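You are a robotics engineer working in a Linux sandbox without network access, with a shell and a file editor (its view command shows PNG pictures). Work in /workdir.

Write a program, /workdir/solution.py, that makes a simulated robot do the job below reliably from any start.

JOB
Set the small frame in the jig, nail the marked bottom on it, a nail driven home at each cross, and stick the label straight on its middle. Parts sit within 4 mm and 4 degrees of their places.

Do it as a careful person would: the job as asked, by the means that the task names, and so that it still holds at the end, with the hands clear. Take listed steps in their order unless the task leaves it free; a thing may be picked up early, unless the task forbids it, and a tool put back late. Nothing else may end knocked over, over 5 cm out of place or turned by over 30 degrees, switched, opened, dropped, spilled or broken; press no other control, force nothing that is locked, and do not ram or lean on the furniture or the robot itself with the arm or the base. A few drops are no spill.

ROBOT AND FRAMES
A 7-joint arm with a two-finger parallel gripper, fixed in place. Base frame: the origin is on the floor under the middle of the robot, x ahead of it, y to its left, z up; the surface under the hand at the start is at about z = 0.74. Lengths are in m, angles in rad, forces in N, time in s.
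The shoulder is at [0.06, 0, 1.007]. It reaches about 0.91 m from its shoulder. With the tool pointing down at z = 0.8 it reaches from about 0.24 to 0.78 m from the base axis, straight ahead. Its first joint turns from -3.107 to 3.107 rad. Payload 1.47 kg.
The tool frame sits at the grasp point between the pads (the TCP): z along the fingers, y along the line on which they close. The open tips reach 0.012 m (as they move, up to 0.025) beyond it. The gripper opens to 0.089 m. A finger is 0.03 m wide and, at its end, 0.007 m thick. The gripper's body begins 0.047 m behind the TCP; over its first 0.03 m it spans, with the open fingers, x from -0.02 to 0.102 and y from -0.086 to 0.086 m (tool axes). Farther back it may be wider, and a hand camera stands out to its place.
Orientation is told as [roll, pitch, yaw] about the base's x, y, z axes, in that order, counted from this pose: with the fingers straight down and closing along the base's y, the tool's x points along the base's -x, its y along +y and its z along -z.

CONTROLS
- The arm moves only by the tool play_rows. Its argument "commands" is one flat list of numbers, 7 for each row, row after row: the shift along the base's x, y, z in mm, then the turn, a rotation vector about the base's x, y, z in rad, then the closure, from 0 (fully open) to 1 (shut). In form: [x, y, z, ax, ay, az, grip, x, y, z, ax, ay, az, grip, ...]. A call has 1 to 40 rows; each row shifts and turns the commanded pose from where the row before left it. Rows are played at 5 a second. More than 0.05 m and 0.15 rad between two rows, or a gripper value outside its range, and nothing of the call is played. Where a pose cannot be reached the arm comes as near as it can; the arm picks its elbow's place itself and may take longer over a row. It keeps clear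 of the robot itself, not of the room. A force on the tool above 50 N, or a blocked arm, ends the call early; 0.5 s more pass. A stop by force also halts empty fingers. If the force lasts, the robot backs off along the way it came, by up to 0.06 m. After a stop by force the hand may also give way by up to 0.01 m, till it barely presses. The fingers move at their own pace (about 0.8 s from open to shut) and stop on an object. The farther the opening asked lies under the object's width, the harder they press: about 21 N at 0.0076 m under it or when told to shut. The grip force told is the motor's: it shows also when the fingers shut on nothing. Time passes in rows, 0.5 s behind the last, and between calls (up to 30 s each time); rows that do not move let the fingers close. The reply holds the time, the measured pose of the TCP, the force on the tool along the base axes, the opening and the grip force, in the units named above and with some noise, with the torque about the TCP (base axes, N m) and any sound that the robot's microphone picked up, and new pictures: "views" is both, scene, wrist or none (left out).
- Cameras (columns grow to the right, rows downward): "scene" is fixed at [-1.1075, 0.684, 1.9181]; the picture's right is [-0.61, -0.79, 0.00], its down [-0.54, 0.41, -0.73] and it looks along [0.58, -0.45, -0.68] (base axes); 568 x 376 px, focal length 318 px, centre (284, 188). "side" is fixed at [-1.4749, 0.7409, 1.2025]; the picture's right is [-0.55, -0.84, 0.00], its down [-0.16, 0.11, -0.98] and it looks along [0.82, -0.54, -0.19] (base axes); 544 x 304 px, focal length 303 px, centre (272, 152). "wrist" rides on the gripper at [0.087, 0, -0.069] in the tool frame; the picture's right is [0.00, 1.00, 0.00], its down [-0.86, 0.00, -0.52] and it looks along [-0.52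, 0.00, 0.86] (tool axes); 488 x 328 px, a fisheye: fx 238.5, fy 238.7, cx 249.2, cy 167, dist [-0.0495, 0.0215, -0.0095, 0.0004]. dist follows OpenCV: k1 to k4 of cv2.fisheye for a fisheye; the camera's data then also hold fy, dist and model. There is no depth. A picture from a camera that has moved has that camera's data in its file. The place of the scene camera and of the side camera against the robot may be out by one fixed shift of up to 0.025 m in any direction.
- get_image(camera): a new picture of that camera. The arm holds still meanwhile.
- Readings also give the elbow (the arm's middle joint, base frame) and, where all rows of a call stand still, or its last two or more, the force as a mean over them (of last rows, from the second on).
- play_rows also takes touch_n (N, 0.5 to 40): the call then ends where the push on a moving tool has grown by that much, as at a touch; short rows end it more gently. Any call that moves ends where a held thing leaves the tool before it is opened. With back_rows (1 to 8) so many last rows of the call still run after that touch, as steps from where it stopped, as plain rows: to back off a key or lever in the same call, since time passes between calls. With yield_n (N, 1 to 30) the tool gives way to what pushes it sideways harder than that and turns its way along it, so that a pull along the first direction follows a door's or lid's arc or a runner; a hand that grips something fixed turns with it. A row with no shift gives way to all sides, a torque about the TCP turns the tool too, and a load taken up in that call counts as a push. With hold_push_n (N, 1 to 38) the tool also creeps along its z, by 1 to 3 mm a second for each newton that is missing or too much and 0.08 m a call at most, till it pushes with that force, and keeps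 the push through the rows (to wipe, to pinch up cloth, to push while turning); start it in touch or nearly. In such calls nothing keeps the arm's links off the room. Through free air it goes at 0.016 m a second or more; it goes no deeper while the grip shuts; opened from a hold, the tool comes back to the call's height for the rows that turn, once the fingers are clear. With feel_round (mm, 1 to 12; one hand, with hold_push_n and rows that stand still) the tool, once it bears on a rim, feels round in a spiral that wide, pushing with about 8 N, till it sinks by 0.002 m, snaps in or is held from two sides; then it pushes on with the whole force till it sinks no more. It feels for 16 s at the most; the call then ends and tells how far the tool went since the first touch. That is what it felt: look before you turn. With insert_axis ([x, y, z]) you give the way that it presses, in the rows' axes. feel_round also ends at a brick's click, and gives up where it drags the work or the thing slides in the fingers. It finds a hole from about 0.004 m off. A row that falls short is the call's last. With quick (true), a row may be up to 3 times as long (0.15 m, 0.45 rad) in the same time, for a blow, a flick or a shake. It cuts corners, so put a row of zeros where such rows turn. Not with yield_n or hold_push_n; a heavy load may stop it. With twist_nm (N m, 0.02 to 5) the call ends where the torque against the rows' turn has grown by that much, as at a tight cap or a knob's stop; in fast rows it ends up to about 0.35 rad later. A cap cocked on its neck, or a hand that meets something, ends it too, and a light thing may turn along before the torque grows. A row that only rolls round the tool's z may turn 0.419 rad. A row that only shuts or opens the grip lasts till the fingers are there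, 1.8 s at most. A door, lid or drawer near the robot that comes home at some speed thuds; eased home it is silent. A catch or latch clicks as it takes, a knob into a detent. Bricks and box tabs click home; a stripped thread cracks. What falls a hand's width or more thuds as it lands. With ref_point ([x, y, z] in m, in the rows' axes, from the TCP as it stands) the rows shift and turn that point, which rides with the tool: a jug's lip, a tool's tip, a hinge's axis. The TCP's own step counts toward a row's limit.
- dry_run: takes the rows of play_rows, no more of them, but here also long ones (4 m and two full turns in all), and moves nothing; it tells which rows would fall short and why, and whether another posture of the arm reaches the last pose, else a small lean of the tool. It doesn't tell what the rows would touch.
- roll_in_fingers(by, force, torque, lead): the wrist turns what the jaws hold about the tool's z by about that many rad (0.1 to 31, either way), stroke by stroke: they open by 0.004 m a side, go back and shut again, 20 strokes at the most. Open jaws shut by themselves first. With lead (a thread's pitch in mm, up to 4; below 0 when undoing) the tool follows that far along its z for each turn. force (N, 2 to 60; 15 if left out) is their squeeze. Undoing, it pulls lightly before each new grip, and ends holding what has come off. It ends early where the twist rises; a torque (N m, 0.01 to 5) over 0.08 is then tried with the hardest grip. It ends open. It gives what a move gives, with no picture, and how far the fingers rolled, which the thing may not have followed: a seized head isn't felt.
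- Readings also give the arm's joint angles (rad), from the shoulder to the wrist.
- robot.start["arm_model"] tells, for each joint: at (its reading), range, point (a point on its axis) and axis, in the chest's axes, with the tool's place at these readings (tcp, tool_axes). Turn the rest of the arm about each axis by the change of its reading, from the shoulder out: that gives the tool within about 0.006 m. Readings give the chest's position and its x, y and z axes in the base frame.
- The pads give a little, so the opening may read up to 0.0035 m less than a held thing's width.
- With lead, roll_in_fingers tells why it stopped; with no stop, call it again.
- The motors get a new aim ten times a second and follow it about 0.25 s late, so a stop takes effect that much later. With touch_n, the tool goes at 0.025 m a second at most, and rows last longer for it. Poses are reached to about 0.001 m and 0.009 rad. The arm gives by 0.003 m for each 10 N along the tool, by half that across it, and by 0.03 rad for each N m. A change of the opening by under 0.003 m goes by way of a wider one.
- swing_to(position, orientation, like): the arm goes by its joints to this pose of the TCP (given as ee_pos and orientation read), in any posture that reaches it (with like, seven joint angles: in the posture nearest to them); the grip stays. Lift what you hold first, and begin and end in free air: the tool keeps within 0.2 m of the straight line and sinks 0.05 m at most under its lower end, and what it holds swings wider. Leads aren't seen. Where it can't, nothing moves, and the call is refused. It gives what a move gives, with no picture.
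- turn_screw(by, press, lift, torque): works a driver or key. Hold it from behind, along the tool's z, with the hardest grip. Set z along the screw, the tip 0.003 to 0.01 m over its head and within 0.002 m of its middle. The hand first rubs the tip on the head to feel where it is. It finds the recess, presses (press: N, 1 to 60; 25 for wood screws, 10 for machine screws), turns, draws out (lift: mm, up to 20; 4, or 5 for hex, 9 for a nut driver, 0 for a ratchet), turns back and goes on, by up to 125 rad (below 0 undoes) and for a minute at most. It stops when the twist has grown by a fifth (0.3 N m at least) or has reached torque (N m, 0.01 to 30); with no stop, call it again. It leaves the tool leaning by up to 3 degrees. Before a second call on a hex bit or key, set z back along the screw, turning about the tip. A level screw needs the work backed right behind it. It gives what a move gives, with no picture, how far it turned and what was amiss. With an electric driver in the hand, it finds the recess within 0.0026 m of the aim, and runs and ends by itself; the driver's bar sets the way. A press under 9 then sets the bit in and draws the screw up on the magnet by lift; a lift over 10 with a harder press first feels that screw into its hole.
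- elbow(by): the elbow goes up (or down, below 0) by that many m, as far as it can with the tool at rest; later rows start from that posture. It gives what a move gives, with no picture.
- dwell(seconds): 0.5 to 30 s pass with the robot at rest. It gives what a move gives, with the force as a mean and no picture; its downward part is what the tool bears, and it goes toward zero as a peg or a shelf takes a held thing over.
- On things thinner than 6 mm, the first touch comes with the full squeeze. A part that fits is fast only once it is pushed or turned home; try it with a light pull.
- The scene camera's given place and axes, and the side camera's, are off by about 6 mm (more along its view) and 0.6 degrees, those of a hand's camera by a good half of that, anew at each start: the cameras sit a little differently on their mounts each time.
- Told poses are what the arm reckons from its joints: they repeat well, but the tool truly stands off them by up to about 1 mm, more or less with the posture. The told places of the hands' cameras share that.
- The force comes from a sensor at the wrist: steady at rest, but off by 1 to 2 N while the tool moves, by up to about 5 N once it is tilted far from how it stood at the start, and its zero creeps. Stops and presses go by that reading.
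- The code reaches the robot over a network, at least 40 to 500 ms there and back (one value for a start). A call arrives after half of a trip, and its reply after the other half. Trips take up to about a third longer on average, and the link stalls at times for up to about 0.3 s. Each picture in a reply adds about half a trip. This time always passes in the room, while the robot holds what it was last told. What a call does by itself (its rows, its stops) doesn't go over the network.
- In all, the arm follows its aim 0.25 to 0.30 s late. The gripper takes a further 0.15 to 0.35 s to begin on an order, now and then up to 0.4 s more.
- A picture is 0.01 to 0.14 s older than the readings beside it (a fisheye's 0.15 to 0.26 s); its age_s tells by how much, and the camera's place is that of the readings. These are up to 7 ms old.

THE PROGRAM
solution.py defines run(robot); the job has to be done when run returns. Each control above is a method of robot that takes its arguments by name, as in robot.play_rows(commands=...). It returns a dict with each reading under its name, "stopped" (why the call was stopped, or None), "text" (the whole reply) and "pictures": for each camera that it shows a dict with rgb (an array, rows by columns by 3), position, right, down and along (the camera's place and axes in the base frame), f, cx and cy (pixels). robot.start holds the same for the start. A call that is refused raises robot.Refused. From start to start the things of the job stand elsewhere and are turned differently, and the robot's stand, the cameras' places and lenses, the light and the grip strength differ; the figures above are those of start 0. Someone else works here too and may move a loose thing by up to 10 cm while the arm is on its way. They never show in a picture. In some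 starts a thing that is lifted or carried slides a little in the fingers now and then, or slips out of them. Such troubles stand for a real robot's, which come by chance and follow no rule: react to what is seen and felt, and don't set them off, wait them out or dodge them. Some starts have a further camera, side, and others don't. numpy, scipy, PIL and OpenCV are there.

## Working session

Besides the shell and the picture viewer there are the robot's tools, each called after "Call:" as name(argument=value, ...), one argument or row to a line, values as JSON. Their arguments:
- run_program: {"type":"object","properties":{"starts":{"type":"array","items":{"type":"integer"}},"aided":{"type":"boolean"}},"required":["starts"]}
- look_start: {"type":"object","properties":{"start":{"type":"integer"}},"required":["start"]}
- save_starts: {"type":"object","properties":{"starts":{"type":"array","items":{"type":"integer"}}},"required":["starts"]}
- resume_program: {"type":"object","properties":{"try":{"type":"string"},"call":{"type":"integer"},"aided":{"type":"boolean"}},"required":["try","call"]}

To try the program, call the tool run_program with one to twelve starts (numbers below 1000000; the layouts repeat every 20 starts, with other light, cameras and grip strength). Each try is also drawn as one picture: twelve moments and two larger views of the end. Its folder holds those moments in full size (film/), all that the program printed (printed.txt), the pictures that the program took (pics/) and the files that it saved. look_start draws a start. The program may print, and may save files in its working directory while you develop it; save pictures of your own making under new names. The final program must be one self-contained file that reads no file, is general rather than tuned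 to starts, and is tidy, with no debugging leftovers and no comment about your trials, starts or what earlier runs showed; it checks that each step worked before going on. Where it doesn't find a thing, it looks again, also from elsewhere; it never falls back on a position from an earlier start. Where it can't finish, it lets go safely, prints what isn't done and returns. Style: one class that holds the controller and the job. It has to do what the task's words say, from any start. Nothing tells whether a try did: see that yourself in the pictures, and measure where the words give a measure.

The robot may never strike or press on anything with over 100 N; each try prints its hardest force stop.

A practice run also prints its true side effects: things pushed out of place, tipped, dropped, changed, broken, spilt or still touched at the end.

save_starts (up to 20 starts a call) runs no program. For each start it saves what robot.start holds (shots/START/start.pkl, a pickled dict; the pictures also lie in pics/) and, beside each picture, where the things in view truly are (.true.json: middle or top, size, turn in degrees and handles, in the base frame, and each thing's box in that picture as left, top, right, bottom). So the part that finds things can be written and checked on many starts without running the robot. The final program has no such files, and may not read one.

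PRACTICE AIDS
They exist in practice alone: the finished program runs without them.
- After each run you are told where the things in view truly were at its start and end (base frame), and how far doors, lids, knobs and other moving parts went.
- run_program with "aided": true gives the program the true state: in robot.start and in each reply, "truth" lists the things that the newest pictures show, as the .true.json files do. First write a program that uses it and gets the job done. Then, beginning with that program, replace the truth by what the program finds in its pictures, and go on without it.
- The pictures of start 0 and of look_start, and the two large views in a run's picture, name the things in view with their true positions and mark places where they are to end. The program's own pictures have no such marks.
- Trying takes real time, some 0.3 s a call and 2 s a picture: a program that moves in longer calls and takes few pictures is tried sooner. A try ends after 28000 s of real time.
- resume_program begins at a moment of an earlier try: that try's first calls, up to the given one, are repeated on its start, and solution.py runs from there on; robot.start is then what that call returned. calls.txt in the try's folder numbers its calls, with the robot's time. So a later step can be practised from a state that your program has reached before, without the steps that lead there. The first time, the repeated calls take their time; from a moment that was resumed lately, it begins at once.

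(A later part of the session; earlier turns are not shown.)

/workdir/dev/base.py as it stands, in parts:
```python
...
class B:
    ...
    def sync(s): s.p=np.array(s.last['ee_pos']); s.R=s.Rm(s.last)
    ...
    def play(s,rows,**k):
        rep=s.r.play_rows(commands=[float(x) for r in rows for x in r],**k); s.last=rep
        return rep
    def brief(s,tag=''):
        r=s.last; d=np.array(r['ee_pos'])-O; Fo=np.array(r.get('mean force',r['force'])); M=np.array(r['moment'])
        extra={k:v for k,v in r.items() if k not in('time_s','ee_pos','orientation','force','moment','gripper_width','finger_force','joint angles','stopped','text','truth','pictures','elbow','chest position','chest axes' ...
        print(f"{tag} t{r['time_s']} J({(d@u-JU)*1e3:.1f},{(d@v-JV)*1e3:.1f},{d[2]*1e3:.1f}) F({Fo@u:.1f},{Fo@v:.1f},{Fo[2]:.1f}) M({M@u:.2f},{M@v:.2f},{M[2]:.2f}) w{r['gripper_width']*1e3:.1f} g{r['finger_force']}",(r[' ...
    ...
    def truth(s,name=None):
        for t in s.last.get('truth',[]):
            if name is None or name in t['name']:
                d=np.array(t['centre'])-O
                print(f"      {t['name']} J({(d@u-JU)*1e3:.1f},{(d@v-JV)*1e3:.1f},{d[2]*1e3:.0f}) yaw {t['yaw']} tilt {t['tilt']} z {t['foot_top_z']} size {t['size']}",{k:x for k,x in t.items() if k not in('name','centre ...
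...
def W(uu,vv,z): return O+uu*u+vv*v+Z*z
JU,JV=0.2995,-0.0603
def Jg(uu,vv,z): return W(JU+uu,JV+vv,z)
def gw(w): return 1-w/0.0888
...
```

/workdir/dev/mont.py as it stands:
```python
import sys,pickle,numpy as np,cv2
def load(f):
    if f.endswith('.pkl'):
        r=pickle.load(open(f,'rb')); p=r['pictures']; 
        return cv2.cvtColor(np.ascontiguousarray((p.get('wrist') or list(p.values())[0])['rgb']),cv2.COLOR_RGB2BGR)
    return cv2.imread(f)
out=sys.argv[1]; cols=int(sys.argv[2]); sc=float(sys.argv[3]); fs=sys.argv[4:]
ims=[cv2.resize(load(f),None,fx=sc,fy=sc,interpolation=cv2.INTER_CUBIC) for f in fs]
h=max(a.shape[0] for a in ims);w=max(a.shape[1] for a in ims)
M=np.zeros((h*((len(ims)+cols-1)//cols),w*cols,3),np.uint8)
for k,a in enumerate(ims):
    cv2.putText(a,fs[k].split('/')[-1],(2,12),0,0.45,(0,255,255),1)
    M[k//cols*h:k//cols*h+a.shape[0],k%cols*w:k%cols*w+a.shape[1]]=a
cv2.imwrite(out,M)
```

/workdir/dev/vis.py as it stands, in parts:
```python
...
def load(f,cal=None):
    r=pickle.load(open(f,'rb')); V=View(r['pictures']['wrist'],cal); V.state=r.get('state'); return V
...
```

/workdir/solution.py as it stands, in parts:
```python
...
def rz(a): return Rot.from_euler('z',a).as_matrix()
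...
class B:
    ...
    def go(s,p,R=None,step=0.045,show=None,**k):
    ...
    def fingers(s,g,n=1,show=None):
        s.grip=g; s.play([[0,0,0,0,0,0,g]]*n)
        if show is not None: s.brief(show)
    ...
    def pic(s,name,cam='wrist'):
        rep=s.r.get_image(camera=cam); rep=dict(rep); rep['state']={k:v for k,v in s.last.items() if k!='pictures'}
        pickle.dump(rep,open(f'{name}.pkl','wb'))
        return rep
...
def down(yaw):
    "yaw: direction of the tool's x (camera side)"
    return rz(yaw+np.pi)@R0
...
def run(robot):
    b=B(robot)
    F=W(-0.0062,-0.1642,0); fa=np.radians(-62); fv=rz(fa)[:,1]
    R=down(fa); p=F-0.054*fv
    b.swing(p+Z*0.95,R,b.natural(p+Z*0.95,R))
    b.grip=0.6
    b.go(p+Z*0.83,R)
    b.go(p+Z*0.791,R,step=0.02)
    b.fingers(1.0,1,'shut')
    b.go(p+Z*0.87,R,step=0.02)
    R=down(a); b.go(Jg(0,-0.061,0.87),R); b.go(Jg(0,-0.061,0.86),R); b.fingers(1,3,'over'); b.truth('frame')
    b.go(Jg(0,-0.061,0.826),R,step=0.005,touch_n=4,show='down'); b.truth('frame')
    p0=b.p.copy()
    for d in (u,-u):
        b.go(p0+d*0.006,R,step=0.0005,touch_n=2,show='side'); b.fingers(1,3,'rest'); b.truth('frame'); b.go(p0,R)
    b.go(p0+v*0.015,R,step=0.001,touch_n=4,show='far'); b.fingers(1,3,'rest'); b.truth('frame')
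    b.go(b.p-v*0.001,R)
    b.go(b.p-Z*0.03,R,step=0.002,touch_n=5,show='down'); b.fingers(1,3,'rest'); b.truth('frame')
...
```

```bash
cd /workdir; D=$(ls -d runs/* | tail -1); cat $D/printed.txt | sed 's/size.*//; s/stopped in row/row/; s/: the force on the tool.*/ touch/' | head -42; tail -3 $D/calls.txt; python3 dev/mont.py /tmp/a.png 4 1 $D/f5.pkl $D/b?.pkl
```

```text
shut t11.5 J(-321.6,-155.4,791.1) F(-0.2,-0.0,0.0) M(0.03,-0.03,0.00) w0.0 g16.1  
over t17.9 J(0.5,-61.4,860.0) F(-0.1,-0.0,0.0) M(0.01,-0.04,0.00) w0.0 g16.1  
      small frame J(-372.3,-124.3,763) yaw -66.0 tilt 0 z [0.74, 0.786] 
down t20.1 J(0.2,-61.1,825.4) F(-0.1,-0.1,0.0) M(0.01,0.00,0.00) w0.0 g16.0  
      small frame J(-372.3,-124.3,763) yaw -66.0 tilt 0 z [0.74, 0.786] 
side t23.3 J(7.2,-61.2,825.4) F(-0.4,0.1,0.0) M(-0.02,-0.05,0.01) w0.0 g15.9  
rest t24.7 J(7.1,-61.2,825.4) F(-0.3,0.0,-0.1) M(-0.01,-0.03,0.00) w0.0 g16.2  
      small frame J(-372.3,-124.3,763) yaw -66.0 tilt 0 z [0.74, 0.786] 
side t28.9 J(-5.3,-60.5,825.6) F(-0.3,-0.1,-0.1) M(0.03,-0.06,0.00) w0.0 g16.0  
rest t30.3 J(-5.2,-60.6,825.6) F(-0.2,-0.1,-0.1) M(0.03,0.01,0.01) w0.0 g16.3  
      small frame J(-372.3,-124.3,763) yaw -66.0 tilt 0 z [0.74, 0.786] 
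far t35.1 J(0.1,-46.1,825.4) F(-0.1,-0.1,0.1) M(0.01,-0.01,0.01) w0.0 g15.8  
rest t36.5 J(0.0,-46.2,825.6) F(-0.2,0.0,0.0) M(-0.01,-0.01,0.00) w0.0 g16.0  
      small frame J(-372.3,-124.3,763) yaw -66.0 tilt 0 z [0.74, 0.786] 
down t41.5 J(0.7,-47.3,795.2) F(0.0,0.0,0.1) M(0.00,0.00,0.01) w0.0 g15.6  
rest t42.9 J(0.6,-47.2,795.5) F(-0.2,-0.0,-0.1) M(0.01,0.00,0.00) w0.0 g16.3  
      small frame J(-372.3,-124.3,763) yaw -66.0 tilt 0 z [0.74, 0.786] 
open t44.7 J(0.6,-47.2,795.5) F(-0.1,0.0,-0.1) M(-0.01,-0.01,0.01) w26.9 g0.1  
      small frame J(-372.3,-124.3,763) yaw -66.0 tilt 0 z [0.74, 0.786] 
STOP before t50.9 J(-306.6,-35.9,826.0) F(5.5,-7.4,47.2) M(-3.01,-0.44,0.06) w9.7 g0.1  
STOP in t52.4 J(-308.9,-35.7,823.8) F(0.2,-0.4,2.1) M(-0.18,-0.03,0.01) w9.2 g0.1 row 2 touch
      marked bottom J(-299.5,60.3,788) yaw -45.0 tilt 0 z [0.785, 0.791] 
STOP lift t56.0 J(-308.2,-6.5,837.7) F(2.5,-12.0,39.5) M(-3.01,-0.36,0.12) w11.5 g0.1  {'stops so far': '1, the hardest at 53 N'}
      marked bottom J(-299.5,60.3,788) yaw -45.0 tilt 0 z [0.785, 0.791] 
shut t57.8 J(-308.3,-7.1,831.9) F(-0.8,-10.7,33.1) M(-2.29,-0.11,-0.02) w0.0 g16.7  {'stops so far': '1, the hardest at 53 N'}
      marked bottom J(-299.5,60.3,788) yaw -45.0 tilt 0 z [0.785, 0.791] 
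STOP None t59.7 J(-298.4,-2.9,859.3) F(0.1,-0.1,0.3) M(-0.05,-0.01,0.02) w0.0 g17.0  {'stops so far': '1, the hardest at 53 N'}
up t61.1 J(-298.2,-2.8,860.1) F(0.1,0.0,0.3) M(-0.06,-0.02,0.02) w0.0 g17.3  {'stops so far': '1, the hardest at 53 N'}
      marked bottom J(-297.4,62.4,788) yaw -47.0 tilt 0 z [0.785, 0.791] 
over t65.9 J(0.5,-89.7,859.9) F(0.2,0.1,0.1) M(-0.03,-0.00,0.04) w0.0 g17.3  {'stops so far': '1, the hardest at 53 N'}
      marked bottom J(-297.4,62.4,788) yaw -47.0 tilt 0 z [0.785, 0.791] 
[1.574, 0.208, -0.152, 2.719, -2.471, 1.253, 1.457]
over t69.2 J(0.4,-89.8,825.2) F(0.0,0.2,0.2) M(-0.03,-0.01,-0.01) w0.0 g17.7  {'stops so far': '1, the hardest at 53 N'}
down t72.6 J(0.0,-89.9,800.2) F(0.1,-0.1,0.1) M(-0.02,-0.01,0.01) w0.0 g16.9  {'stops so far': '1, the hardest at 53 N'}
rest t74.0 J(0.1,-90.0,800.4) F(0.1,0.1,0.0) M(-0.04,-0.00,0.02) w0.0 g17.1  {'stops so far': '1, the hardest at 53 N'}
      marked bottom J(-297.4,62.4,788) yaw -47.0 tilt 0 z [0.785, 0.791] 
open t75.7 J(0.2,-89.9,800.4) F(0.1,0.1,0.0) M(-0.04,-0.01,0.01) w16.8 g0.1  {'stops so far': '1, the hardest at 53 N'}
      marked bottom J(-297.4,62.4,788) yaw -47.0 tilt 0 z [0.785, 0.791] 
low t76.9 J(0.7,-90.0,803.8) F(0.3,0.3,0.2) M(-0.04,-0.01,0.03) w16.8 g0.1  {'stops so far': '1, the hardest at 53 N'}
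      marked bottom J(-297.4,62.4,788) yaw -47.0 tilt 0 z [0.785, 0.791] 
out t78.5 J(-0.0,-125.0,804.1) F(0.1,0.4,-0.2) M(0.01,-0.02,-0.01) w16.8 g0.0  {'stops so far': '1, the hardest at 53 N'}
      marked bottom J(-297.4,62.4,788) yaw -47.0 tilt 0 z [0.785, 0.791] 
51 92.1 s swing_to
52 94.1 s play_rows
53 94.3 s get_image
```

View /tmp/a.png

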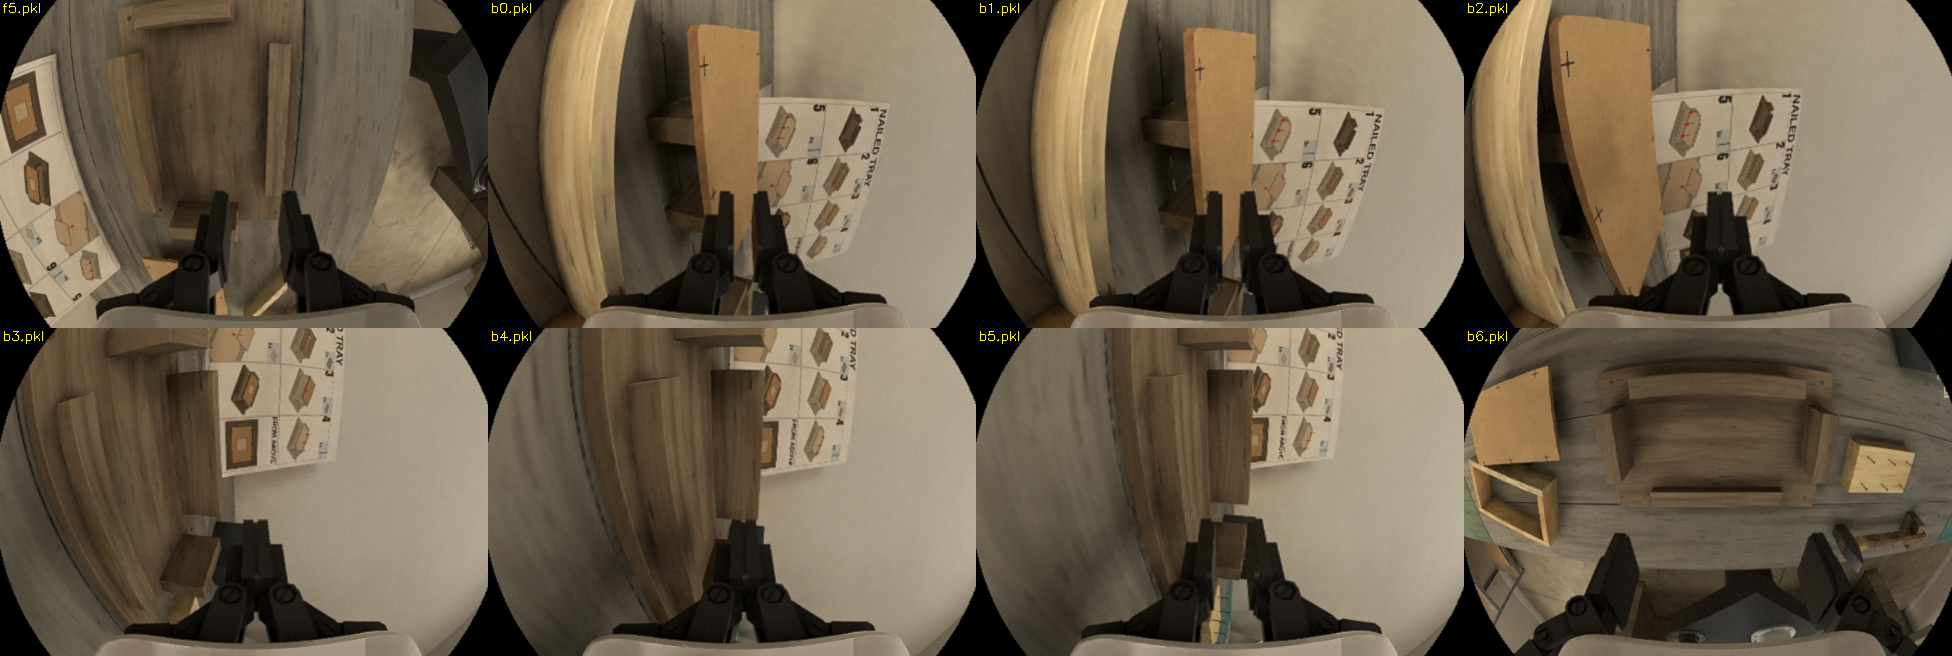

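```bash
cd /workdir; python3 - <<'EOF'
s=open('solution.py').read()
s=s.replace('''    b.go(p+Z*0.83,R)
''','''    for k in range(3):
        b.go(p+Z*0.83,R); t=[t for t in b.pic('f0')['truth'] if 'frame' in t['name']][0]
        F=np.array(t['centre'])*[1,1,0]; fa=np.radians(t['yaw']); fv=rz(fa)[:,1]; R=down(fa); p=F-0.054*fv
        if np.linalg.norm((p-b.p)[:2])<0.002: break
    b.go(p+Z*0.83,R)
''').replace("b.fingers(1.0,1,'shut')\n","b.fingers(1.0,1,'shut'); assert b.last['gripper_width']>0.008\n")
open('solution.py','w').write(s)
EOF
cat > dev/show.sh <<'EOF'
D=$(ls -d /workdir/runs/* | tail -1); cat $D/printed.txt | sed 's/size.*//; s/stopped in row/row/; s/: the force on the tool changed[^{]*/ touch /'
EOF
```

```text
(no output)
```

Call:
run_program(
  starts=[0],
  aided=true,
)

```text
start 0: the program ran to its end; ended at 93 s after 55 calls; force stops 0; side effects: none; picture: runs/006_start0/film.png
truly, at the start (base frame, m): small frame middle [0.034, 0.636, 0.763], turned -62.0 degrees; marked bottom middle [0.154, 0.748, 0.788], turned -45.0 degrees; paper label middle [0.655, 0.373, 0.816], turned -27.0 degrees; peen hammer middle [0.436, 0.17, 0.788], turned -45.0 degrees; label feeder middle [0.679, 0.42, 0.777], turned -27.0 degrees
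truly, at the end (base frame, m): small frame middle [0.325, 0.494, 0.775], turned -45.0 degrees; marked bottom middle [0.325, 0.495, 0.801], turned -45.0 degrees; paper label middle [0.655, 0.373, 0.816], turned -27.0 degrees; peen hammer middle [0.436, 0.17, 0.788], turned -45.0 degrees; leaflet middle [0.48, 0.782, 0.873], turned -48.0 degrees; label feeder middle [0.679, 0.42, 0.777], turned -27.0 degrees
 g0.1  
      small frame J(1.0,0.2,775) yaw -45.0 tilt 0 z [0.752, 0.798] size [0.211, 0.122, 0.046] 
before t50.1 J(-299.3,-39.8,793.1) F(0.4,0.2,0.2) M(-0.04,0.01,0.05) w16.4 g0.1  
in t52.8 J(-299.9,-4.4,792.6) F(0.4,0.2,0.1) M(-0.04,0.01,0.05) w16.4 g0.1  
      marked bottom J(-299.5,60.3,788) yaw -45.0 tilt 0 z [0.785, 0.791] size [0.21, 0.121, 0.006] 
lift t55.3 J(-299.6,-5.5,809.7) F(0.1,0.4,-0.3) M(-0.07,-0.01,0.02) w16.8 g0.6  
      marked bottom J(-299.5,63.1,795) yaw -45.0 tilt 8 z [0.783, 0.806] size [0.21, 0.121, 0.006] 
shut t57.1 J(-299.6,-5.5,809.4) F(-0.0,0.3,0.1) M(-0.13,-0.00,-0.01) w6.1 g20.5  
      marked bottom J(-299.5,64.5,799) yaw -45.0 tilt 9 z [0.787, 0.811] size [0.21, 0.121, 0.006] 
up t60.5 J(-299.2,-5.7,859.1) F(0.1,0.1,-0.9) M(-0.13,-0.01,0.02) w6.1 g20.6  
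      marked bottom J(-299.5,64.5,849) yaw -45.0 tilt 8 z [0.837, 0.861] size [0.21, 0.121, 0.006] 
over t65.2 J(-0.3,-90.9,859.2) F(0.1,0.1,-1.0) M(-0.09,-0.02,0.01) w6.1 g20.6  
      marked bottom J(-0.4,-18.2,849) yaw -45.0 tilt 8 z [0.837, 0.861] size [0.21, 0.121, 0.006] 
[1.545, 0.201, -0.126, 2.723, -2.482, 1.248, 1.457]
over t68.5 J(0.0,-90.5,825.4) F(0.0,0.1,-0.8) M(-0.09,-0.02,0.01) w6.1 g20.5  
STOP down t70.5 J(-0.1,-89.9,818.5) F(-0.2,0.2,-0.5) M(-0.08,-0.06,0.00) w6.1 g20.4 stopped in row 6: the force on the tool changed by as much as was aske 
rest t71.9 J(-0.1,-89.9,818.4) F(0.1,0.3,-0.4) M(-0.01,-0.04,-0.04) w6.1 g20.2  
      marked bottom J(0.3,-17.5,809) yaw -45.0 tilt 7 z [0.798, 0.819] size [0.21, 0.121, 0.006] 
open t73.6 J(-0.2,-90.0,818.3) F(0.1,0.1,-0.5) M(-0.06,-0.01,0.00) w17.2 g0.6  
      marked bottom J(0.3,-17.5,806) yaw -45.0 tilt 5 z [0.798, 0.814] size [0.21, 0.121, 0.006] 
low t75.6 J(0.2,-90.2,802.7) F(0.1,0.2,0.1) M(-0.02,-0.02,0.00) w16.8 g0.1  
      marked bottom J(0.3,-17.5,801) yaw -45.0 tilt 0 z [0.798, 0.804] size [0.21, 0.121, 0.006] 
out t77.3 J(0.2,-125.5,803.1) F(-0.1,0.5,0.1) M(-0.04,-0.01,-0.03) w16.8 g0.1  
      marked bottom J(0.3,-17.5,801) yaw -45.0 tilt 0 z [0.798, 0.804] size [0.21, 0.121, 0.006] 
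STOP push t83.3 J(0.2,-83.2,803.0) F(0.4,-1.0,1.3) M(0.02,0.01,0.02) w0.0 g17.3 stopped in row 17: the force on the tool changed by as much as was ask 
rest t84.7 J(0.2,-83.2,803.0) F(0.9,-0.1,1.8) M(0.01,0.00,0.04) w0.0 g17.2  
      marked bottom J(0.3,2.3,801) yaw -45.0 tilt 0 z [0.798, 0.804] size [0.21, 0.121, 0.006] 
      small frame J(1.0,1.6,775) yaw -45.0 tilt 0 z [0.752, 0.798] size [0.211, 0.122, 0.046]
```

```bash
cd /workdir; D=$(ls -d runs/* | tail -1); sh dev/show.sh | head -36; tail -3 $D/calls.txt; python3 dev/mont.py /tmp/a.png 4 1 $D/f5.pkl $D/b?.pkl
```

```text
shut t12.8 J(-321.2,-155.3,791.0) F(-0.2,-0.2,0.2) M(-0.11,-0.19,0.04) w12.0 g20.9  
over t20.2 J(-0.4,-60.9,859.7) F(0.0,-0.0,-1.3) M(-0.08,0.02,0.01) w12.0 g20.2  
      small frame J(1.0,-5.5,822) yaw -45.0 tilt 0 z [0.798, 0.846] 
STOP down t22.7 J(-1.1,-60.5,828.2) F(-0.2,0.1,0.0) M(-0.08,-0.05,0.01) w12.0 g20.9 row 7 touch 
      small frame J(-0.4,-5.5,790) yaw -45.0 tilt 1 z [0.766, 0.814] 
STOP side t24.3 J(-0.1,-60.3,828.2) F(0.1,0.4,-0.1) M(-0.11,-0.09,0.02) w12.0 g21.0 row 4 touch 
rest t25.8 J(-0.4,-60.5,828.2) F(0.2,0.2,0.1) M(-0.09,-0.08,0.01) w12.0 g21.0  
      small frame J(1.0,-5.5,790) yaw -45.0 tilt 1 z [0.766, 0.814] 
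STOP side t28.5 J(-1.7,-61.3,828.2) F(0.1,0.3,0.0) M(-0.11,-0.12,-0.04) w12.0 g21.1 row 4 touch 
rest t30.6 J(-0.9,-61.1,828.4) F(-0.2,0.1,0.0) M(-0.12,-0.15,-0.01) w12.0 g20.8  
      small frame J(0.3,-6.2,790) yaw -45.0 tilt 1 z [0.767, 0.814] 
STOP far t34.4 J(-0.4,-53.7,827.4) F(-0.1,-0.3,-1.8) M(-0.13,-0.01,-0.03) w12.0 g20.9 row 10 touch 
rest t35.8 J(-0.5,-53.8,827.8) F(-0.2,-0.2,-1.5) M(-0.13,-0.04,-0.03) w12.0 g20.9  
      small frame J(0.3,0.9,790) yaw -45.0 tilt 1 z [0.765, 0.814] 
STOP down t39.9 J(-0.5,-55.1,812.3) F(0.1,-0.5,0.4) M(-0.04,-0.14,-0.06) w12.0 g20.4 row 11 touch 
rest t41.3 J(-0.6,-55.0,812.3) F(-0.1,-0.2,0.2) M(-0.08,-0.23,-0.03) w12.0 g21.0  
      small frame J(1.0,0.2,775) yaw -45.0 tilt 0 z [0.752, 0.798] 
open t43.1 J(-0.6,-54.9,812.3) F(-0.2,-0.1,-0.0) M(0.03,-0.03,0.02) w26.5 g0.1  
      small frame J(1.0,0.2,775) yaw -45.0 tilt 0 z [0.752, 0.798] 
before t50.1 J(-299.3,-39.8,793.1) F(0.4,0.2,0.2) M(-0.04,0.01,0.05) w16.4 g0.1  
in t52.8 J(-299.9,-4.4,792.6) F(0.4,0.2,0.1) M(-0.04,0.01,0.05) w16.4 g0.1  
      marked bottom J(-299.5,60.3,788) yaw -45.0 tilt 0 z [0.785, 0.791] 
lift t55.3 J(-299.6,-5.5,809.7) F(0.1,0.4,-0.3) M(-0.07,-0.01,0.02) w16.8 g0.6  
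      marked bottom J(-299.5,63.1,795) yaw -45.0 tilt 8 z [0.783, 0.806] 
shut t57.1 J(-299.6,-5.5,809.4) F(-0.0,0.3,0.1) M(-0.13,-0.00,-0.01) w6.1 g20.5  
      marked bottom J(-299.5,64.5,799) yaw -45.0 tilt 9 z [0.787, 0.811] 
up t60.5 J(-299.2,-5.7,859.1) F(0.1,0.1,-0.9) M(-0.13,-0.01,0.02) w6.1 g20.6  
      marked bottom J(-299.5,64.5,849) yaw -45.0 tilt 8 z [0.837, 0.861] 
over t65.2 J(-0.3,-90.9,859.2) F(0.1,0.1,-1.0) M(-0.09,-0.02,0.01) w6.1 g20.6  
      marked bottom J(-0.4,-18.2,849) yaw -45.0 tilt 8 z [0.837, 0.861] 
[1.545, 0.201, -0.126, 2.723, -2.482, 1.248, 1.457]
over t68.5 J(0.0,-90.5,825.4) F(0.0,0.1,-0.8) M(-0.09,-0.02,0.01) w6.1 g20.5  
STOP down t70.5 J(-0.1,-89.9,818.5) F(-0.2,0.2,-0.5) M(-0.08,-0.06,0.00) w6.1 g20.4 row 6 touch 
rest t71.9 J(-0.1,-89.9,818.4) F(0.1,0.3,-0.4) M(-0.01,-0.04,-0.04) w6.1 g20.2  
      marked bottom J(0.3,-17.5,809) yaw -45.0 tilt 7 z [0.798, 0.819] 
open t73.6 J(-0.2,-90.0,818.3) F(0.1,0.1,-0.5) M(-0.06,-0.01,0.00) w17.2 g0.6  
53 90.8 s swing_to
54 92.8 s play_rows
55 93.1 s get_image
```

View /tmp/a.png

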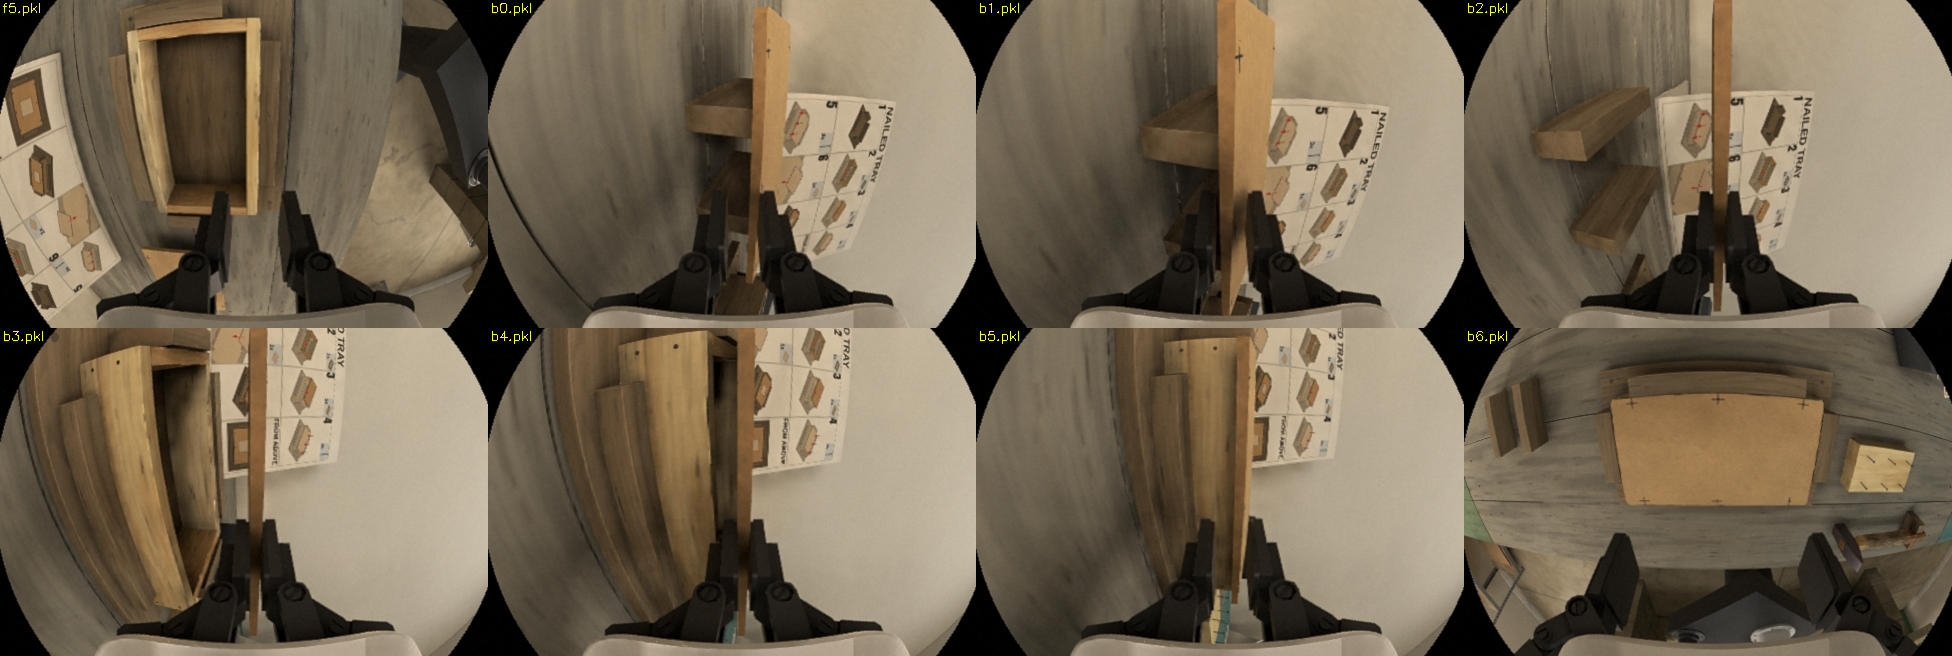

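```bash
cd /workdir; cat dev/base.py > solution.py; cat >> solution.py <<'EOF'
def run(robot):
    b=B(robot)
    R=down(a+np.pi/2)
    N=W(0.5445-0.042,-0.085+0.02,0)
    b.grip=gw(0.02)
    b.go(N+Z*0.90,R); b.go(N+Z*0.83,R); b.fingers(b.grip,2,'over'); b.pic('n0'); b.truth('nail')
    b.go(N+Z*0.801,R,step=0.005,touch_n=3,show='at'); b.pic('n1')
    b.fingers(1,3,'shut'); b.pic('n2'); b.truth('nail')
    for k in range(4): b.go(b.p+Z*0.003,show='pull')
    b.go(N+Z*0.86,step=0.01); b.fingers(1,2,'up'); b.pic('n3'); b.truth('nail')
    C=Jg(0.0003+0.082,0.0023+0.055,0)
    b.go(C+Z*0.86); b.go(C+Z*0.852); b.fingers(1,2,'over'); b.pic('n4'); b.truth('nail')
    b.go(C+Z*0.83,step=0.001,touch_n=2,show='touch'); b.fingers(1,3,'rest'); b.pic('n5'); b.truth('nail')
    for k in range(14):
        b.go(b.p-Z*0.001); b.fingers(1,2,'press'); b.truth('nail')
        if b.last['mean force'][2]>35: break
    b.pic('n6')
    b.fingers(gw(0.02),2,'open'); b.truth('nail'); b.go(b.p+Z*0.04); b.pic('n7'); b.truth('nail')
EOF
```

```text
(no output)
```

Call:
resume_program(
  try="runs/006_start0",
  call=55,
  aided=true,
)

```text
start 0: the program ran to its end; ended at 155 s after 54 calls; force stops 0; side effects: none; picture: runs/007_start0/film.png
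truly, at the start (base frame, m): small frame middle [0.034, 0.636, 0.763], turned -62.0 degrees; marked bottom middle [0.154, 0.748, 0.788], turned -45.0 degrees; paper label middle [0.655, 0.373, 0.816], turned -27.0 degrees; peen hammer middle [0.436, 0.17, 0.788], turned -45.0 degrees; label feeder middle [0.679, 0.42, 0.777], turned -27.0 degrees
truly, at the end (base frame, m): small frame middle [0.325, 0.494, 0.775], turned -45.0 degrees; marked bottom middle [0.325, 0.495, 0.801], turned -45.0 degrees; wire nail middle [0.437, 0.483, 0.803], turned -59.0 degrees; paper label middle [0.655, 0.373, 0.816], turned -27.0 degrees; peen hammer middle [0.436, 0.17, 0.788], turned -45.0 degrees; label feeder middle [0.679, 0.42, 0.777], turned -27.0 degrees; leaflet middle [0.48, 0.782, 0.873], turned -48.0 degrees
4.8,774) yaw -45.0 tilt 2 z [0.761, 0.787] size [0.004, 0.004, 0.026] 
press t146.1 J(82.4,59.4,839.3) F(-0.1,0.7,9.8) M(0.01,-0.06,0.00) w3.2 g18.2  
      wire nail J(288.1,-45.1,774) yaw -45.0 tilt 2 z [0.761, 0.787] size [0.004, 0.004, 0.026] 
      wire nail J(82.3,58.9,817) yaw -45.0 tilt 3 z [0.804, 0.83] size [0.004, 0.004, 0.026] 
      wire nail J(245.7,-5.5,774) yaw -45.0 tilt 2 z [0.761, 0.787] size [0.004, 0.004, 0.026] 
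      wire nail J(287.4,-4.8,774) yaw -45.0 tilt 2 z [0.761, 0.787] size [0.004, 0.004, 0.026] 
press t148.3 J(82.5,59.9,838.2) F(-0.1,0.8,9.9) M(-0.01,-0.01,0.00) w3.2 g17.8  
      wire nail J(288.1,-45.1,774) yaw -45.0 tilt 2 z [0.761, 0.787] size [0.004, 0.004, 0.026] 
      wire nail J(82.3,58.9,817) yaw -45.0 tilt 4 z [0.803, 0.83] size [0.004, 0.004, 0.026] 
      wire nail J(245.7,-5.5,774) yaw -45.0 tilt 2 z [0.761, 0.787] size [0.004, 0.004, 0.026] 
      wire nail J(287.4,-4.8,774) yaw -45.0 tilt 2 z [0.761, 0.787] size [0.004, 0.004, 0.026] 
press t150.4 J(82.6,59.6,836.9) F(-0.3,1.0,9.6) M(0.03,-0.06,0.00) w3.2 g17.7  
      wire nail J(288.1,-45.1,774) yaw -45.0 tilt 2 z [0.761, 0.787] size [0.004, 0.004, 0.026] 
      wire nail J(82.3,58.9,817) yaw -45.0 tilt 5 z [0.803, 0.83] size [0.004, 0.004, 0.026] 
      wire nail J(245.7,-5.5,774) yaw -45.0 tilt 2 z [0.761, 0.787] size [0.004, 0.004, 0.026] 
      wire nail J(287.4,-4.8,774) yaw -45.0 tilt 2 z [0.761, 0.787] size [0.004, 0.004, 0.026] 
open t153.5 J(82.6,59.5,837.3) F(-0.2,0.3,0.2) M(0.01,-0.04,0.00) w19.9 g0.1  
      wire nail J(245.7,-45.1,774) yaw -45.0 tilt 2 z [0.761, 0.787] size [0.004, 0.004, 0.026] 
      wire nail J(288.1,-45.1,774) yaw -45.0 tilt 2 z [0.761, 0.787] size [0.004, 0.004, 0.026] 
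      wire nail J(80.9,71.6,804) yaw -38.0 tilt 96 z [0.8, 0.807] size [0.004, 0.004, 0.026] 
      wire nail J(245.7,-5.5,774) yaw -45.0 tilt 2 z [0.761, 0.787] size [0.004, 0.004, 0.026] 
      wire nail J(287.4,-4.8,774) yaw -45.0 tilt 2 z [0.761, 0.787] size [0.004, 0.004, 0.026] 
      wire nail J(245.7,-45.1,774) yaw -45.0 tilt 2 z [0.761, 0.787] size [0.004, 0.004, 0.026] 
      wire nail J(288.1,-45.1,774) yaw -45.0 tilt 2 z [0.761, 0.787] size [0.004, 0.004, 0.026] 
      wire nail J(83.0,72.3,804) yaw 145.0 tilt 96 z [0.8, 0.807] size [0.004, 0.004, 0.026] 
      wire nail J(245.7,-5.5,774) yaw -45.0 tilt 2 z [0.761, 0.787] size [0.004, 0.004, 0.026] 
      wire nail J(287.4,-4.8,774) yaw -45.0 tilt 2 z [0.761, 0.787] size [0.004, 0.004, 0.026]
```

```bash
cd /workdir; D=$(ls -d runs/* | tail -1); sh dev/show.sh | head -24; tail -3 $D/calls.txt; cat > dev/crop.py <<'EOF'
import sys,pickle,numpy as np,cv2
x0,y0,x1,y1,sc,cols=map(int,sys.argv[1:7]); fs=sys.argv[7:]
ims=[]
for f in fs:
    a=pickle.load(open(f,'rb'))['pictures']['wrist']['rgb'][y0:y1,x0:x1,::-1] if f.endswith('pkl') else cv2.imread(f)[y0:y1,x0:x1]
    a=cv2.resize(((a/255.)**0.75*255).astype(np.uint8),None,fx=sc,fy=sc,interpolation=cv2.INTER_CUBIC); cv2.putText(a,f.split('/')[-1],(2,12),0,0.45,(0,255,255),1); ims.append(a)
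h,w=ims[0].shape[:2]; M=np.zeros((h*((len(ims)+cols-1)//cols),w*cols,3),np.uint8)
for k,a in enumerate(ims): M[k//cols*h:k//cols*h+h,k%cols*w:k%cols*w+w]=a
cv2.imwrite('/tmp/a.png',M)
EOF
python3 dev/crop.py 200 130 310 250 4 4 $D/n?.pkl
```

```text
over t97.5 J(203.4,-4.5,830.7) F(-0.1,0.1,0.0) M(0.00,0.00,0.00) w20.4 g0.1  
at t99.9 J(203.3,-4.7,801.3) F(-0.1,-0.1,0.1) M(0.01,-0.01,0.00) w20.4 g0.0  
shut t102.2 J(203.2,-4.8,801.4) F(-0.0,0.1,0.0) M(-0.01,0.01,0.00) w3.2 g18.1  
      wire nail J(203.3,-45.1,774) yaw -45.0 tilt 2 z [0.761, 0.787] 
      wire nail J(288.1,-45.1,774) yaw -45.0 tilt 2 z [0.761, 0.787] 
      wire nail J(203.3,-5.5,774) yaw -45.0 tilt 2 z [0.761, 0.787] 
      wire nail J(245.7,-5.5,774) yaw -45.0 tilt 2 z [0.761, 0.787] 
      wire nail J(287.4,-4.8,774) yaw -45.0 tilt 2 z [0.761, 0.787] 
pull t103.8 J(203.0,-4.8,804.5) F(-0.2,-0.1,0.1) M(0.01,-0.02,-0.01) w3.2 g18.4  
pull t104.7 J(203.2,-4.5,808.1) F(-0.1,0.4,-0.1) M(-0.05,-0.01,0.00) w3.2 g18.0  
pull t105.7 J(203.0,-5.0,810.2) F(-0.4,-0.0,-0.2) M(-0.01,-0.06,0.00) w3.2 g17.7  
pull t106.7 J(203.1,-4.8,813.2) F(-0.1,0.2,-0.1) M(-0.02,-0.01,0.00) w3.2 g17.9  
up t110.5 J(203.1,-4.8,859.8) F(0.0,0.1,-0.1) M(-0.00,0.01,0.00) w3.2 g18.1  
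      wire nail J(245.7,-45.1,774) yaw -45.0 tilt 2 z [0.761, 0.787] 
      wire nail J(288.1,-45.1,774) yaw -45.0 tilt 2 z [0.761, 0.787] 
      wire nail J(203.3,-5.5,833) yaw -45.0 tilt 2 z [0.819, 0.846] 
      wire nail J(245.7,-5.5,774) yaw -45.0 tilt 2 z [0.761, 0.787] 
      wire nail J(287.4,-4.8,774) yaw -45.0 tilt 2 z [0.761, 0.787] 
over t114.7 J(82.2,57.3,851.8) F(-0.1,0.1,0.1) M(0.01,-0.02,0.01) w3.2 g18.3  
      wire nail J(82.3,57.5,825) yaw -45.0 tilt 2 z [0.811, 0.838] 
      wire nail J(287.4,-4.8,774) yaw -45.0 tilt 2 z [0.761, 0.787] 
STOP touch t118.0 J(82.4,57.4,844.3) F(-0.0,0.1,0.5) M(0.01,0.03,0.01) w3.2 g17.7 row 11 touch 
rest t119.4 J(82.4,57.4,844.3) F(-0.1,0.1,0.4) M(0.03,0.01,0.00) w3.2 g17.8  
      wire nail J(82.3,57.5,817) yaw -45.0 tilt 2 z [0.804, 0.83] 
107 153.5 s play_rows
108 154.6 s play_rows
109 154.8 s get_image
```

View /tmp/a.png

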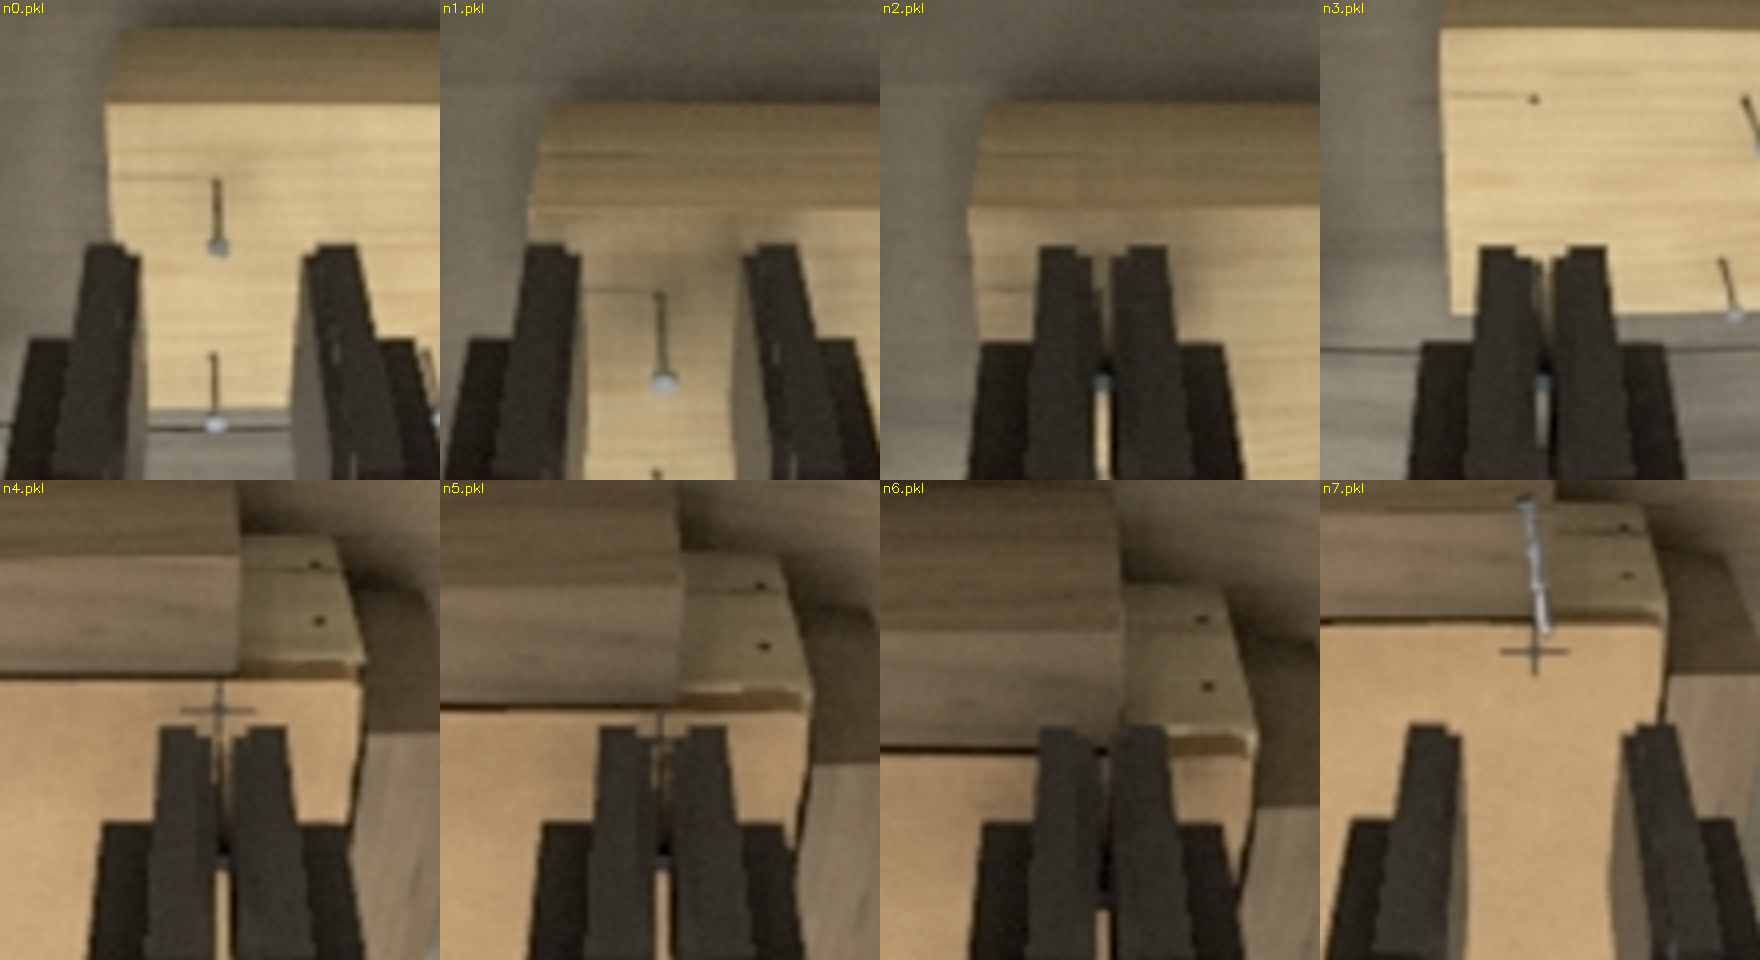

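```bash
cd /workdir; sh dev/show.sh | grep -v ',774)' | sed -n 13,60p
```

```text
rest t119.4 J(82.4,57.4,844.3) F(-0.1,0.1,0.4) M(0.03,0.01,0.00) w3.2 g17.8  
      wire nail J(82.3,57.5,817) yaw -45.0 tilt 2 z [0.804, 0.83] 
press t121.9 J(82.4,57.5,844.2) F(-0.1,0.2,2.3) M(0.02,0.01,0.00) w3.2 g17.7  
      wire nail J(82.3,57.5,817) yaw -45.0 tilt 2 z [0.804, 0.83] 
press t124.1 J(82.3,57.6,844.2) F(-0.0,-0.5,4.2) M(-0.06,-0.01,0.00) w3.2 g18.5  
      wire nail J(82.3,57.5,817) yaw -45.0 tilt 2 z [0.804, 0.83] 
press t126.3 J(82.2,58.0,844.0) F(-0.1,-0.8,5.5) M(-0.02,-0.04,0.01) w3.2 g18.3  
      wire nail J(82.3,57.5,817) yaw -45.0 tilt 2 z [0.804, 0.83] 
press t128.5 J(82.1,58.1,844.0) F(-0.1,-0.2,6.5) M(-0.02,-0.02,0.01) w3.2 g18.1  
      wire nail J(82.3,57.5,817) yaw -45.0 tilt 2 z [0.804, 0.83] 
press t130.7 J(82.0,58.4,843.9) F(-0.0,-0.6,7.8) M(-0.06,-0.00,0.01) w3.2 g17.4  
      wire nail J(82.3,57.5,817) yaw -45.0 tilt 2 z [0.804, 0.83] 
press t132.9 J(81.8,59.2,843.9) F(-0.1,-0.3,8.8) M(-0.02,-0.05,0.00) w3.2 g17.5  
      wire nail J(82.3,58.9,817) yaw -45.0 tilt 3 z [0.804, 0.83] 
press t135.1 J(81.9,59.6,843.7) F(-0.1,0.1,9.8) M(0.01,-0.06,0.01) w3.2 g18.2  
      wire nail J(82.3,58.9,817) yaw -45.0 tilt 3 z [0.804, 0.83] 
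press t137.3 J(81.9,59.6,843.7) F(-0.0,0.1,9.8) M(-0.02,-0.05,0.00) w3.2 g17.8  
      wire nail J(82.3,58.9,817) yaw -45.0 tilt 3 z [0.804, 0.83] 
press t139.5 J(81.8,60.1,842.6) F(-0.1,0.3,9.9) M(-0.03,-0.08,0.00) w3.2 g17.6  
      wire nail J(82.3,58.9,817) yaw -45.0 tilt 4 z [0.803, 0.83] 
press t141.7 J(82.2,59.6,841.6) F(-0.1,0.5,9.9) M(0.01,-0.02,0.00) w3.2 g17.9  
      wire nail J(82.3,58.9,817) yaw -45.0 tilt 3 z [0.804, 0.83] 
press t143.9 J(82.2,60.0,840.5) F(-0.1,0.4,9.8) M(0.01,-0.04,0.00) w3.2 g17.9  
      wire nail J(82.3,58.9,817) yaw -45.0 tilt 4 z [0.803, 0.83] 
press t146.1 J(82.4,59.4,839.3) F(-0.1,0.7,9.8) M(0.01,-0.06,0.00) w3.2 g18.2  
      wire nail J(82.3,58.9,817) yaw -45.0 tilt 3 z [0.804, 0.83] 
press t148.3 J(82.5,59.9,838.2) F(-0.1,0.8,9.9) M(-0.01,-0.01,0.00) w3.2 g17.8  
      wire nail J(82.3,58.9,817) yaw -45.0 tilt 4 z [0.803, 0.83] 
press t150.4 J(82.6,59.6,836.9) F(-0.3,1.0,9.6) M(0.03,-0.06,0.00) w3.2 g17.7  
      wire nail J(82.3,58.9,817) yaw -45.0 tilt 5 z [0.803, 0.83] 
open t153.5 J(82.6,59.5,837.3) F(-0.2,0.3,0.2) M(0.01,-0.04,0.00) w19.9 g0.1  
      wire nail J(80.9,71.6,804) yaw -38.0 tilt 96 z [0.8, 0.807] 
      wire nail J(83.0,72.3,804) yaw 145.0 tilt 96 z [0.8, 0.807] 
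```

```bash
cd /workdir; grep -n -E ' 1(0[0-2]|1[0-9])\.' runs/007_start0/calls.txt; cat dev/base.py > solution.py; cat >> solution.py <<'EOF'
def nail(b):
    for t in b.last.get('truth',[]):
        d=np.array(t['centre'])-O
        if 'nail' in t['name'] and abs(t['centre'][2]-0.774)>0.002: print(f"        nail J({(d@u-JU)*1e3:.1f},{(d@v-JV)*1e3:.1f},{d[2]*1e3:.0f}) tilt {t['tilt']} z {t['foot_top_z']}")
def run(robot):
    b=B(robot); b.grip=1
    R=down(a+np.pi/2); b.R=R
    b.brief('start')
    b.play([[0,0,-20,0,0,0,1],[0,0,0,0,0,0,1],[0,0,0,0,0,0,1]]); b.brief('jab'); nail(b); b.sync(); b.pic('n0')
    b.fingers(1,3,'rest'); nail(b)
    b.fingers(gw(0.02),2,'open'); nail(b); b.go(b.p+Z*0.04); b.pic('n1'); nail(b)
EOF
```

```text
61:61 100.1 s get_image
62:62 102.2 s play_rows
63:63 102.5 s get_image
69:69 110.5 s play_rows
70:70 110.8 s get_image
71:71 112.5 s play_rows
72:72 113.5 s play_rows
73:73 114.7 s play_rows
74:74 114.9 s get_image
75:75 118.0 s play_rows
76:76 119.4 s play_rows
77:77 119.6 s get_image
```

Call:
resume_program(
  try="runs/007_start0",
  call=73,
  aided=true,
)

```text
start 0: the program ran to its end; ended at 121 s after 6 calls; force stops 0; side effects: none; picture: runs/008_start0/film.png
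truly, at the start (base frame, m): small frame middle [0.034, 0.636, 0.763], turned -62.0 degrees; marked bottom middle [0.154, 0.748, 0.788], turned -45.0 degrees; paper label middle [0.655, 0.373, 0.816], turned -27.0 degrees; peen hammer middle [0.436, 0.17, 0.788], turned -45.0 degrees; label feeder middle [0.679, 0.42, 0.777], turned -27.0 degrees
truly, at the end (base frame, m): small frame middle [0.325, 0.494, 0.775], turned -45.0 degrees; marked bottom middle [0.325, 0.495, 0.801], turned -45.0 degrees; wire nail middle [0.459, 0.48, 0.753], turned 128.0 degrees; paper label middle [0.655, 0.373, 0.816], turned -27.0 degrees; peen hammer middle [0.436, 0.17, 0.788], turned -45.0 degrees; label feeder middle [0.679, 0.42, 0.777], turned -27.0 degrees; leaflet middle [0.48, 0.782, 0.873], turned -48.0 degrees
start t114.7 J(82.3,57.3,851.8) F(-0.1,0.1,0.1) M(0.01,-0.02,0.01) w3.2 g18.0  {'arm_model': {'at': [0.94876, -0.24731, -0.34313, 2.05495, -0.08517, 1.32209, -2.50507], 'range': [[-3.05433, 3.05433], [-2.02458, 2.05949], [-3.05433, 3.05433], [-0.05236, 3.15905], [-3.05433, 3.05433], [-1.65806, 3.10669], [-3.05433, 3.05433]], 'point': [[0.06, 0.0, 0.0], [0.06, 0.0, 0.0], [0.0182, -0.0583, 0.2841], [0.0605, -0.0296, 0.2962], [0.3467, 0.1736, 0.2863], [0.3467, 0.1736, 0.2863], [0.4077, 0.2187, 0.1892]], 'axis': [[0.0, 0.0, 1.0], [-0.8127, 0.5827, 0.0], [-0.1426, -0.1989, 0.9696], [-0.5752, 0.8139, 0.0824], [0.7793, 0.5758, -0.2473], [-0.5943, 0.8043, -0.0001], [-0.0009, -0.0008, -1.0]], 'slides': [False, False, False, False, False, False, False], 'tcp': [0.4076, 0.2186, 0.0394], 'tool_axes': [[-1.0, 0.0001, 0.0009], [0.0001, 1.0, -0.0008], [-0.0009, -0.0008, -1.0]]}}
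jab t116.1 J(82.1,60.9,839.3) F(0.0,1.0,9.6) M(-0.01,-0.02,0.00) w3.2 g17.6  
rest t117.8 J(82.1,60.7,839.3) F(0.1,1.0,9.9) M(-0.01,-0.03,0.01) w3.2 g18.2  
        nail J(82.3,58.9,817) tilt 6 z [0.803, 0.83]
open t119.8 J(82.1,60.7,839.5) F(-0.1,0.1,0.3) M(0.01,0.00,0.01) w19.9 g0.2  
        nail J(82.3,73.0,804) tilt 96 z [0.8, 0.807]
        nail J(105.7,86.5,753) tilt 88 z [0.751, 0.756]
```

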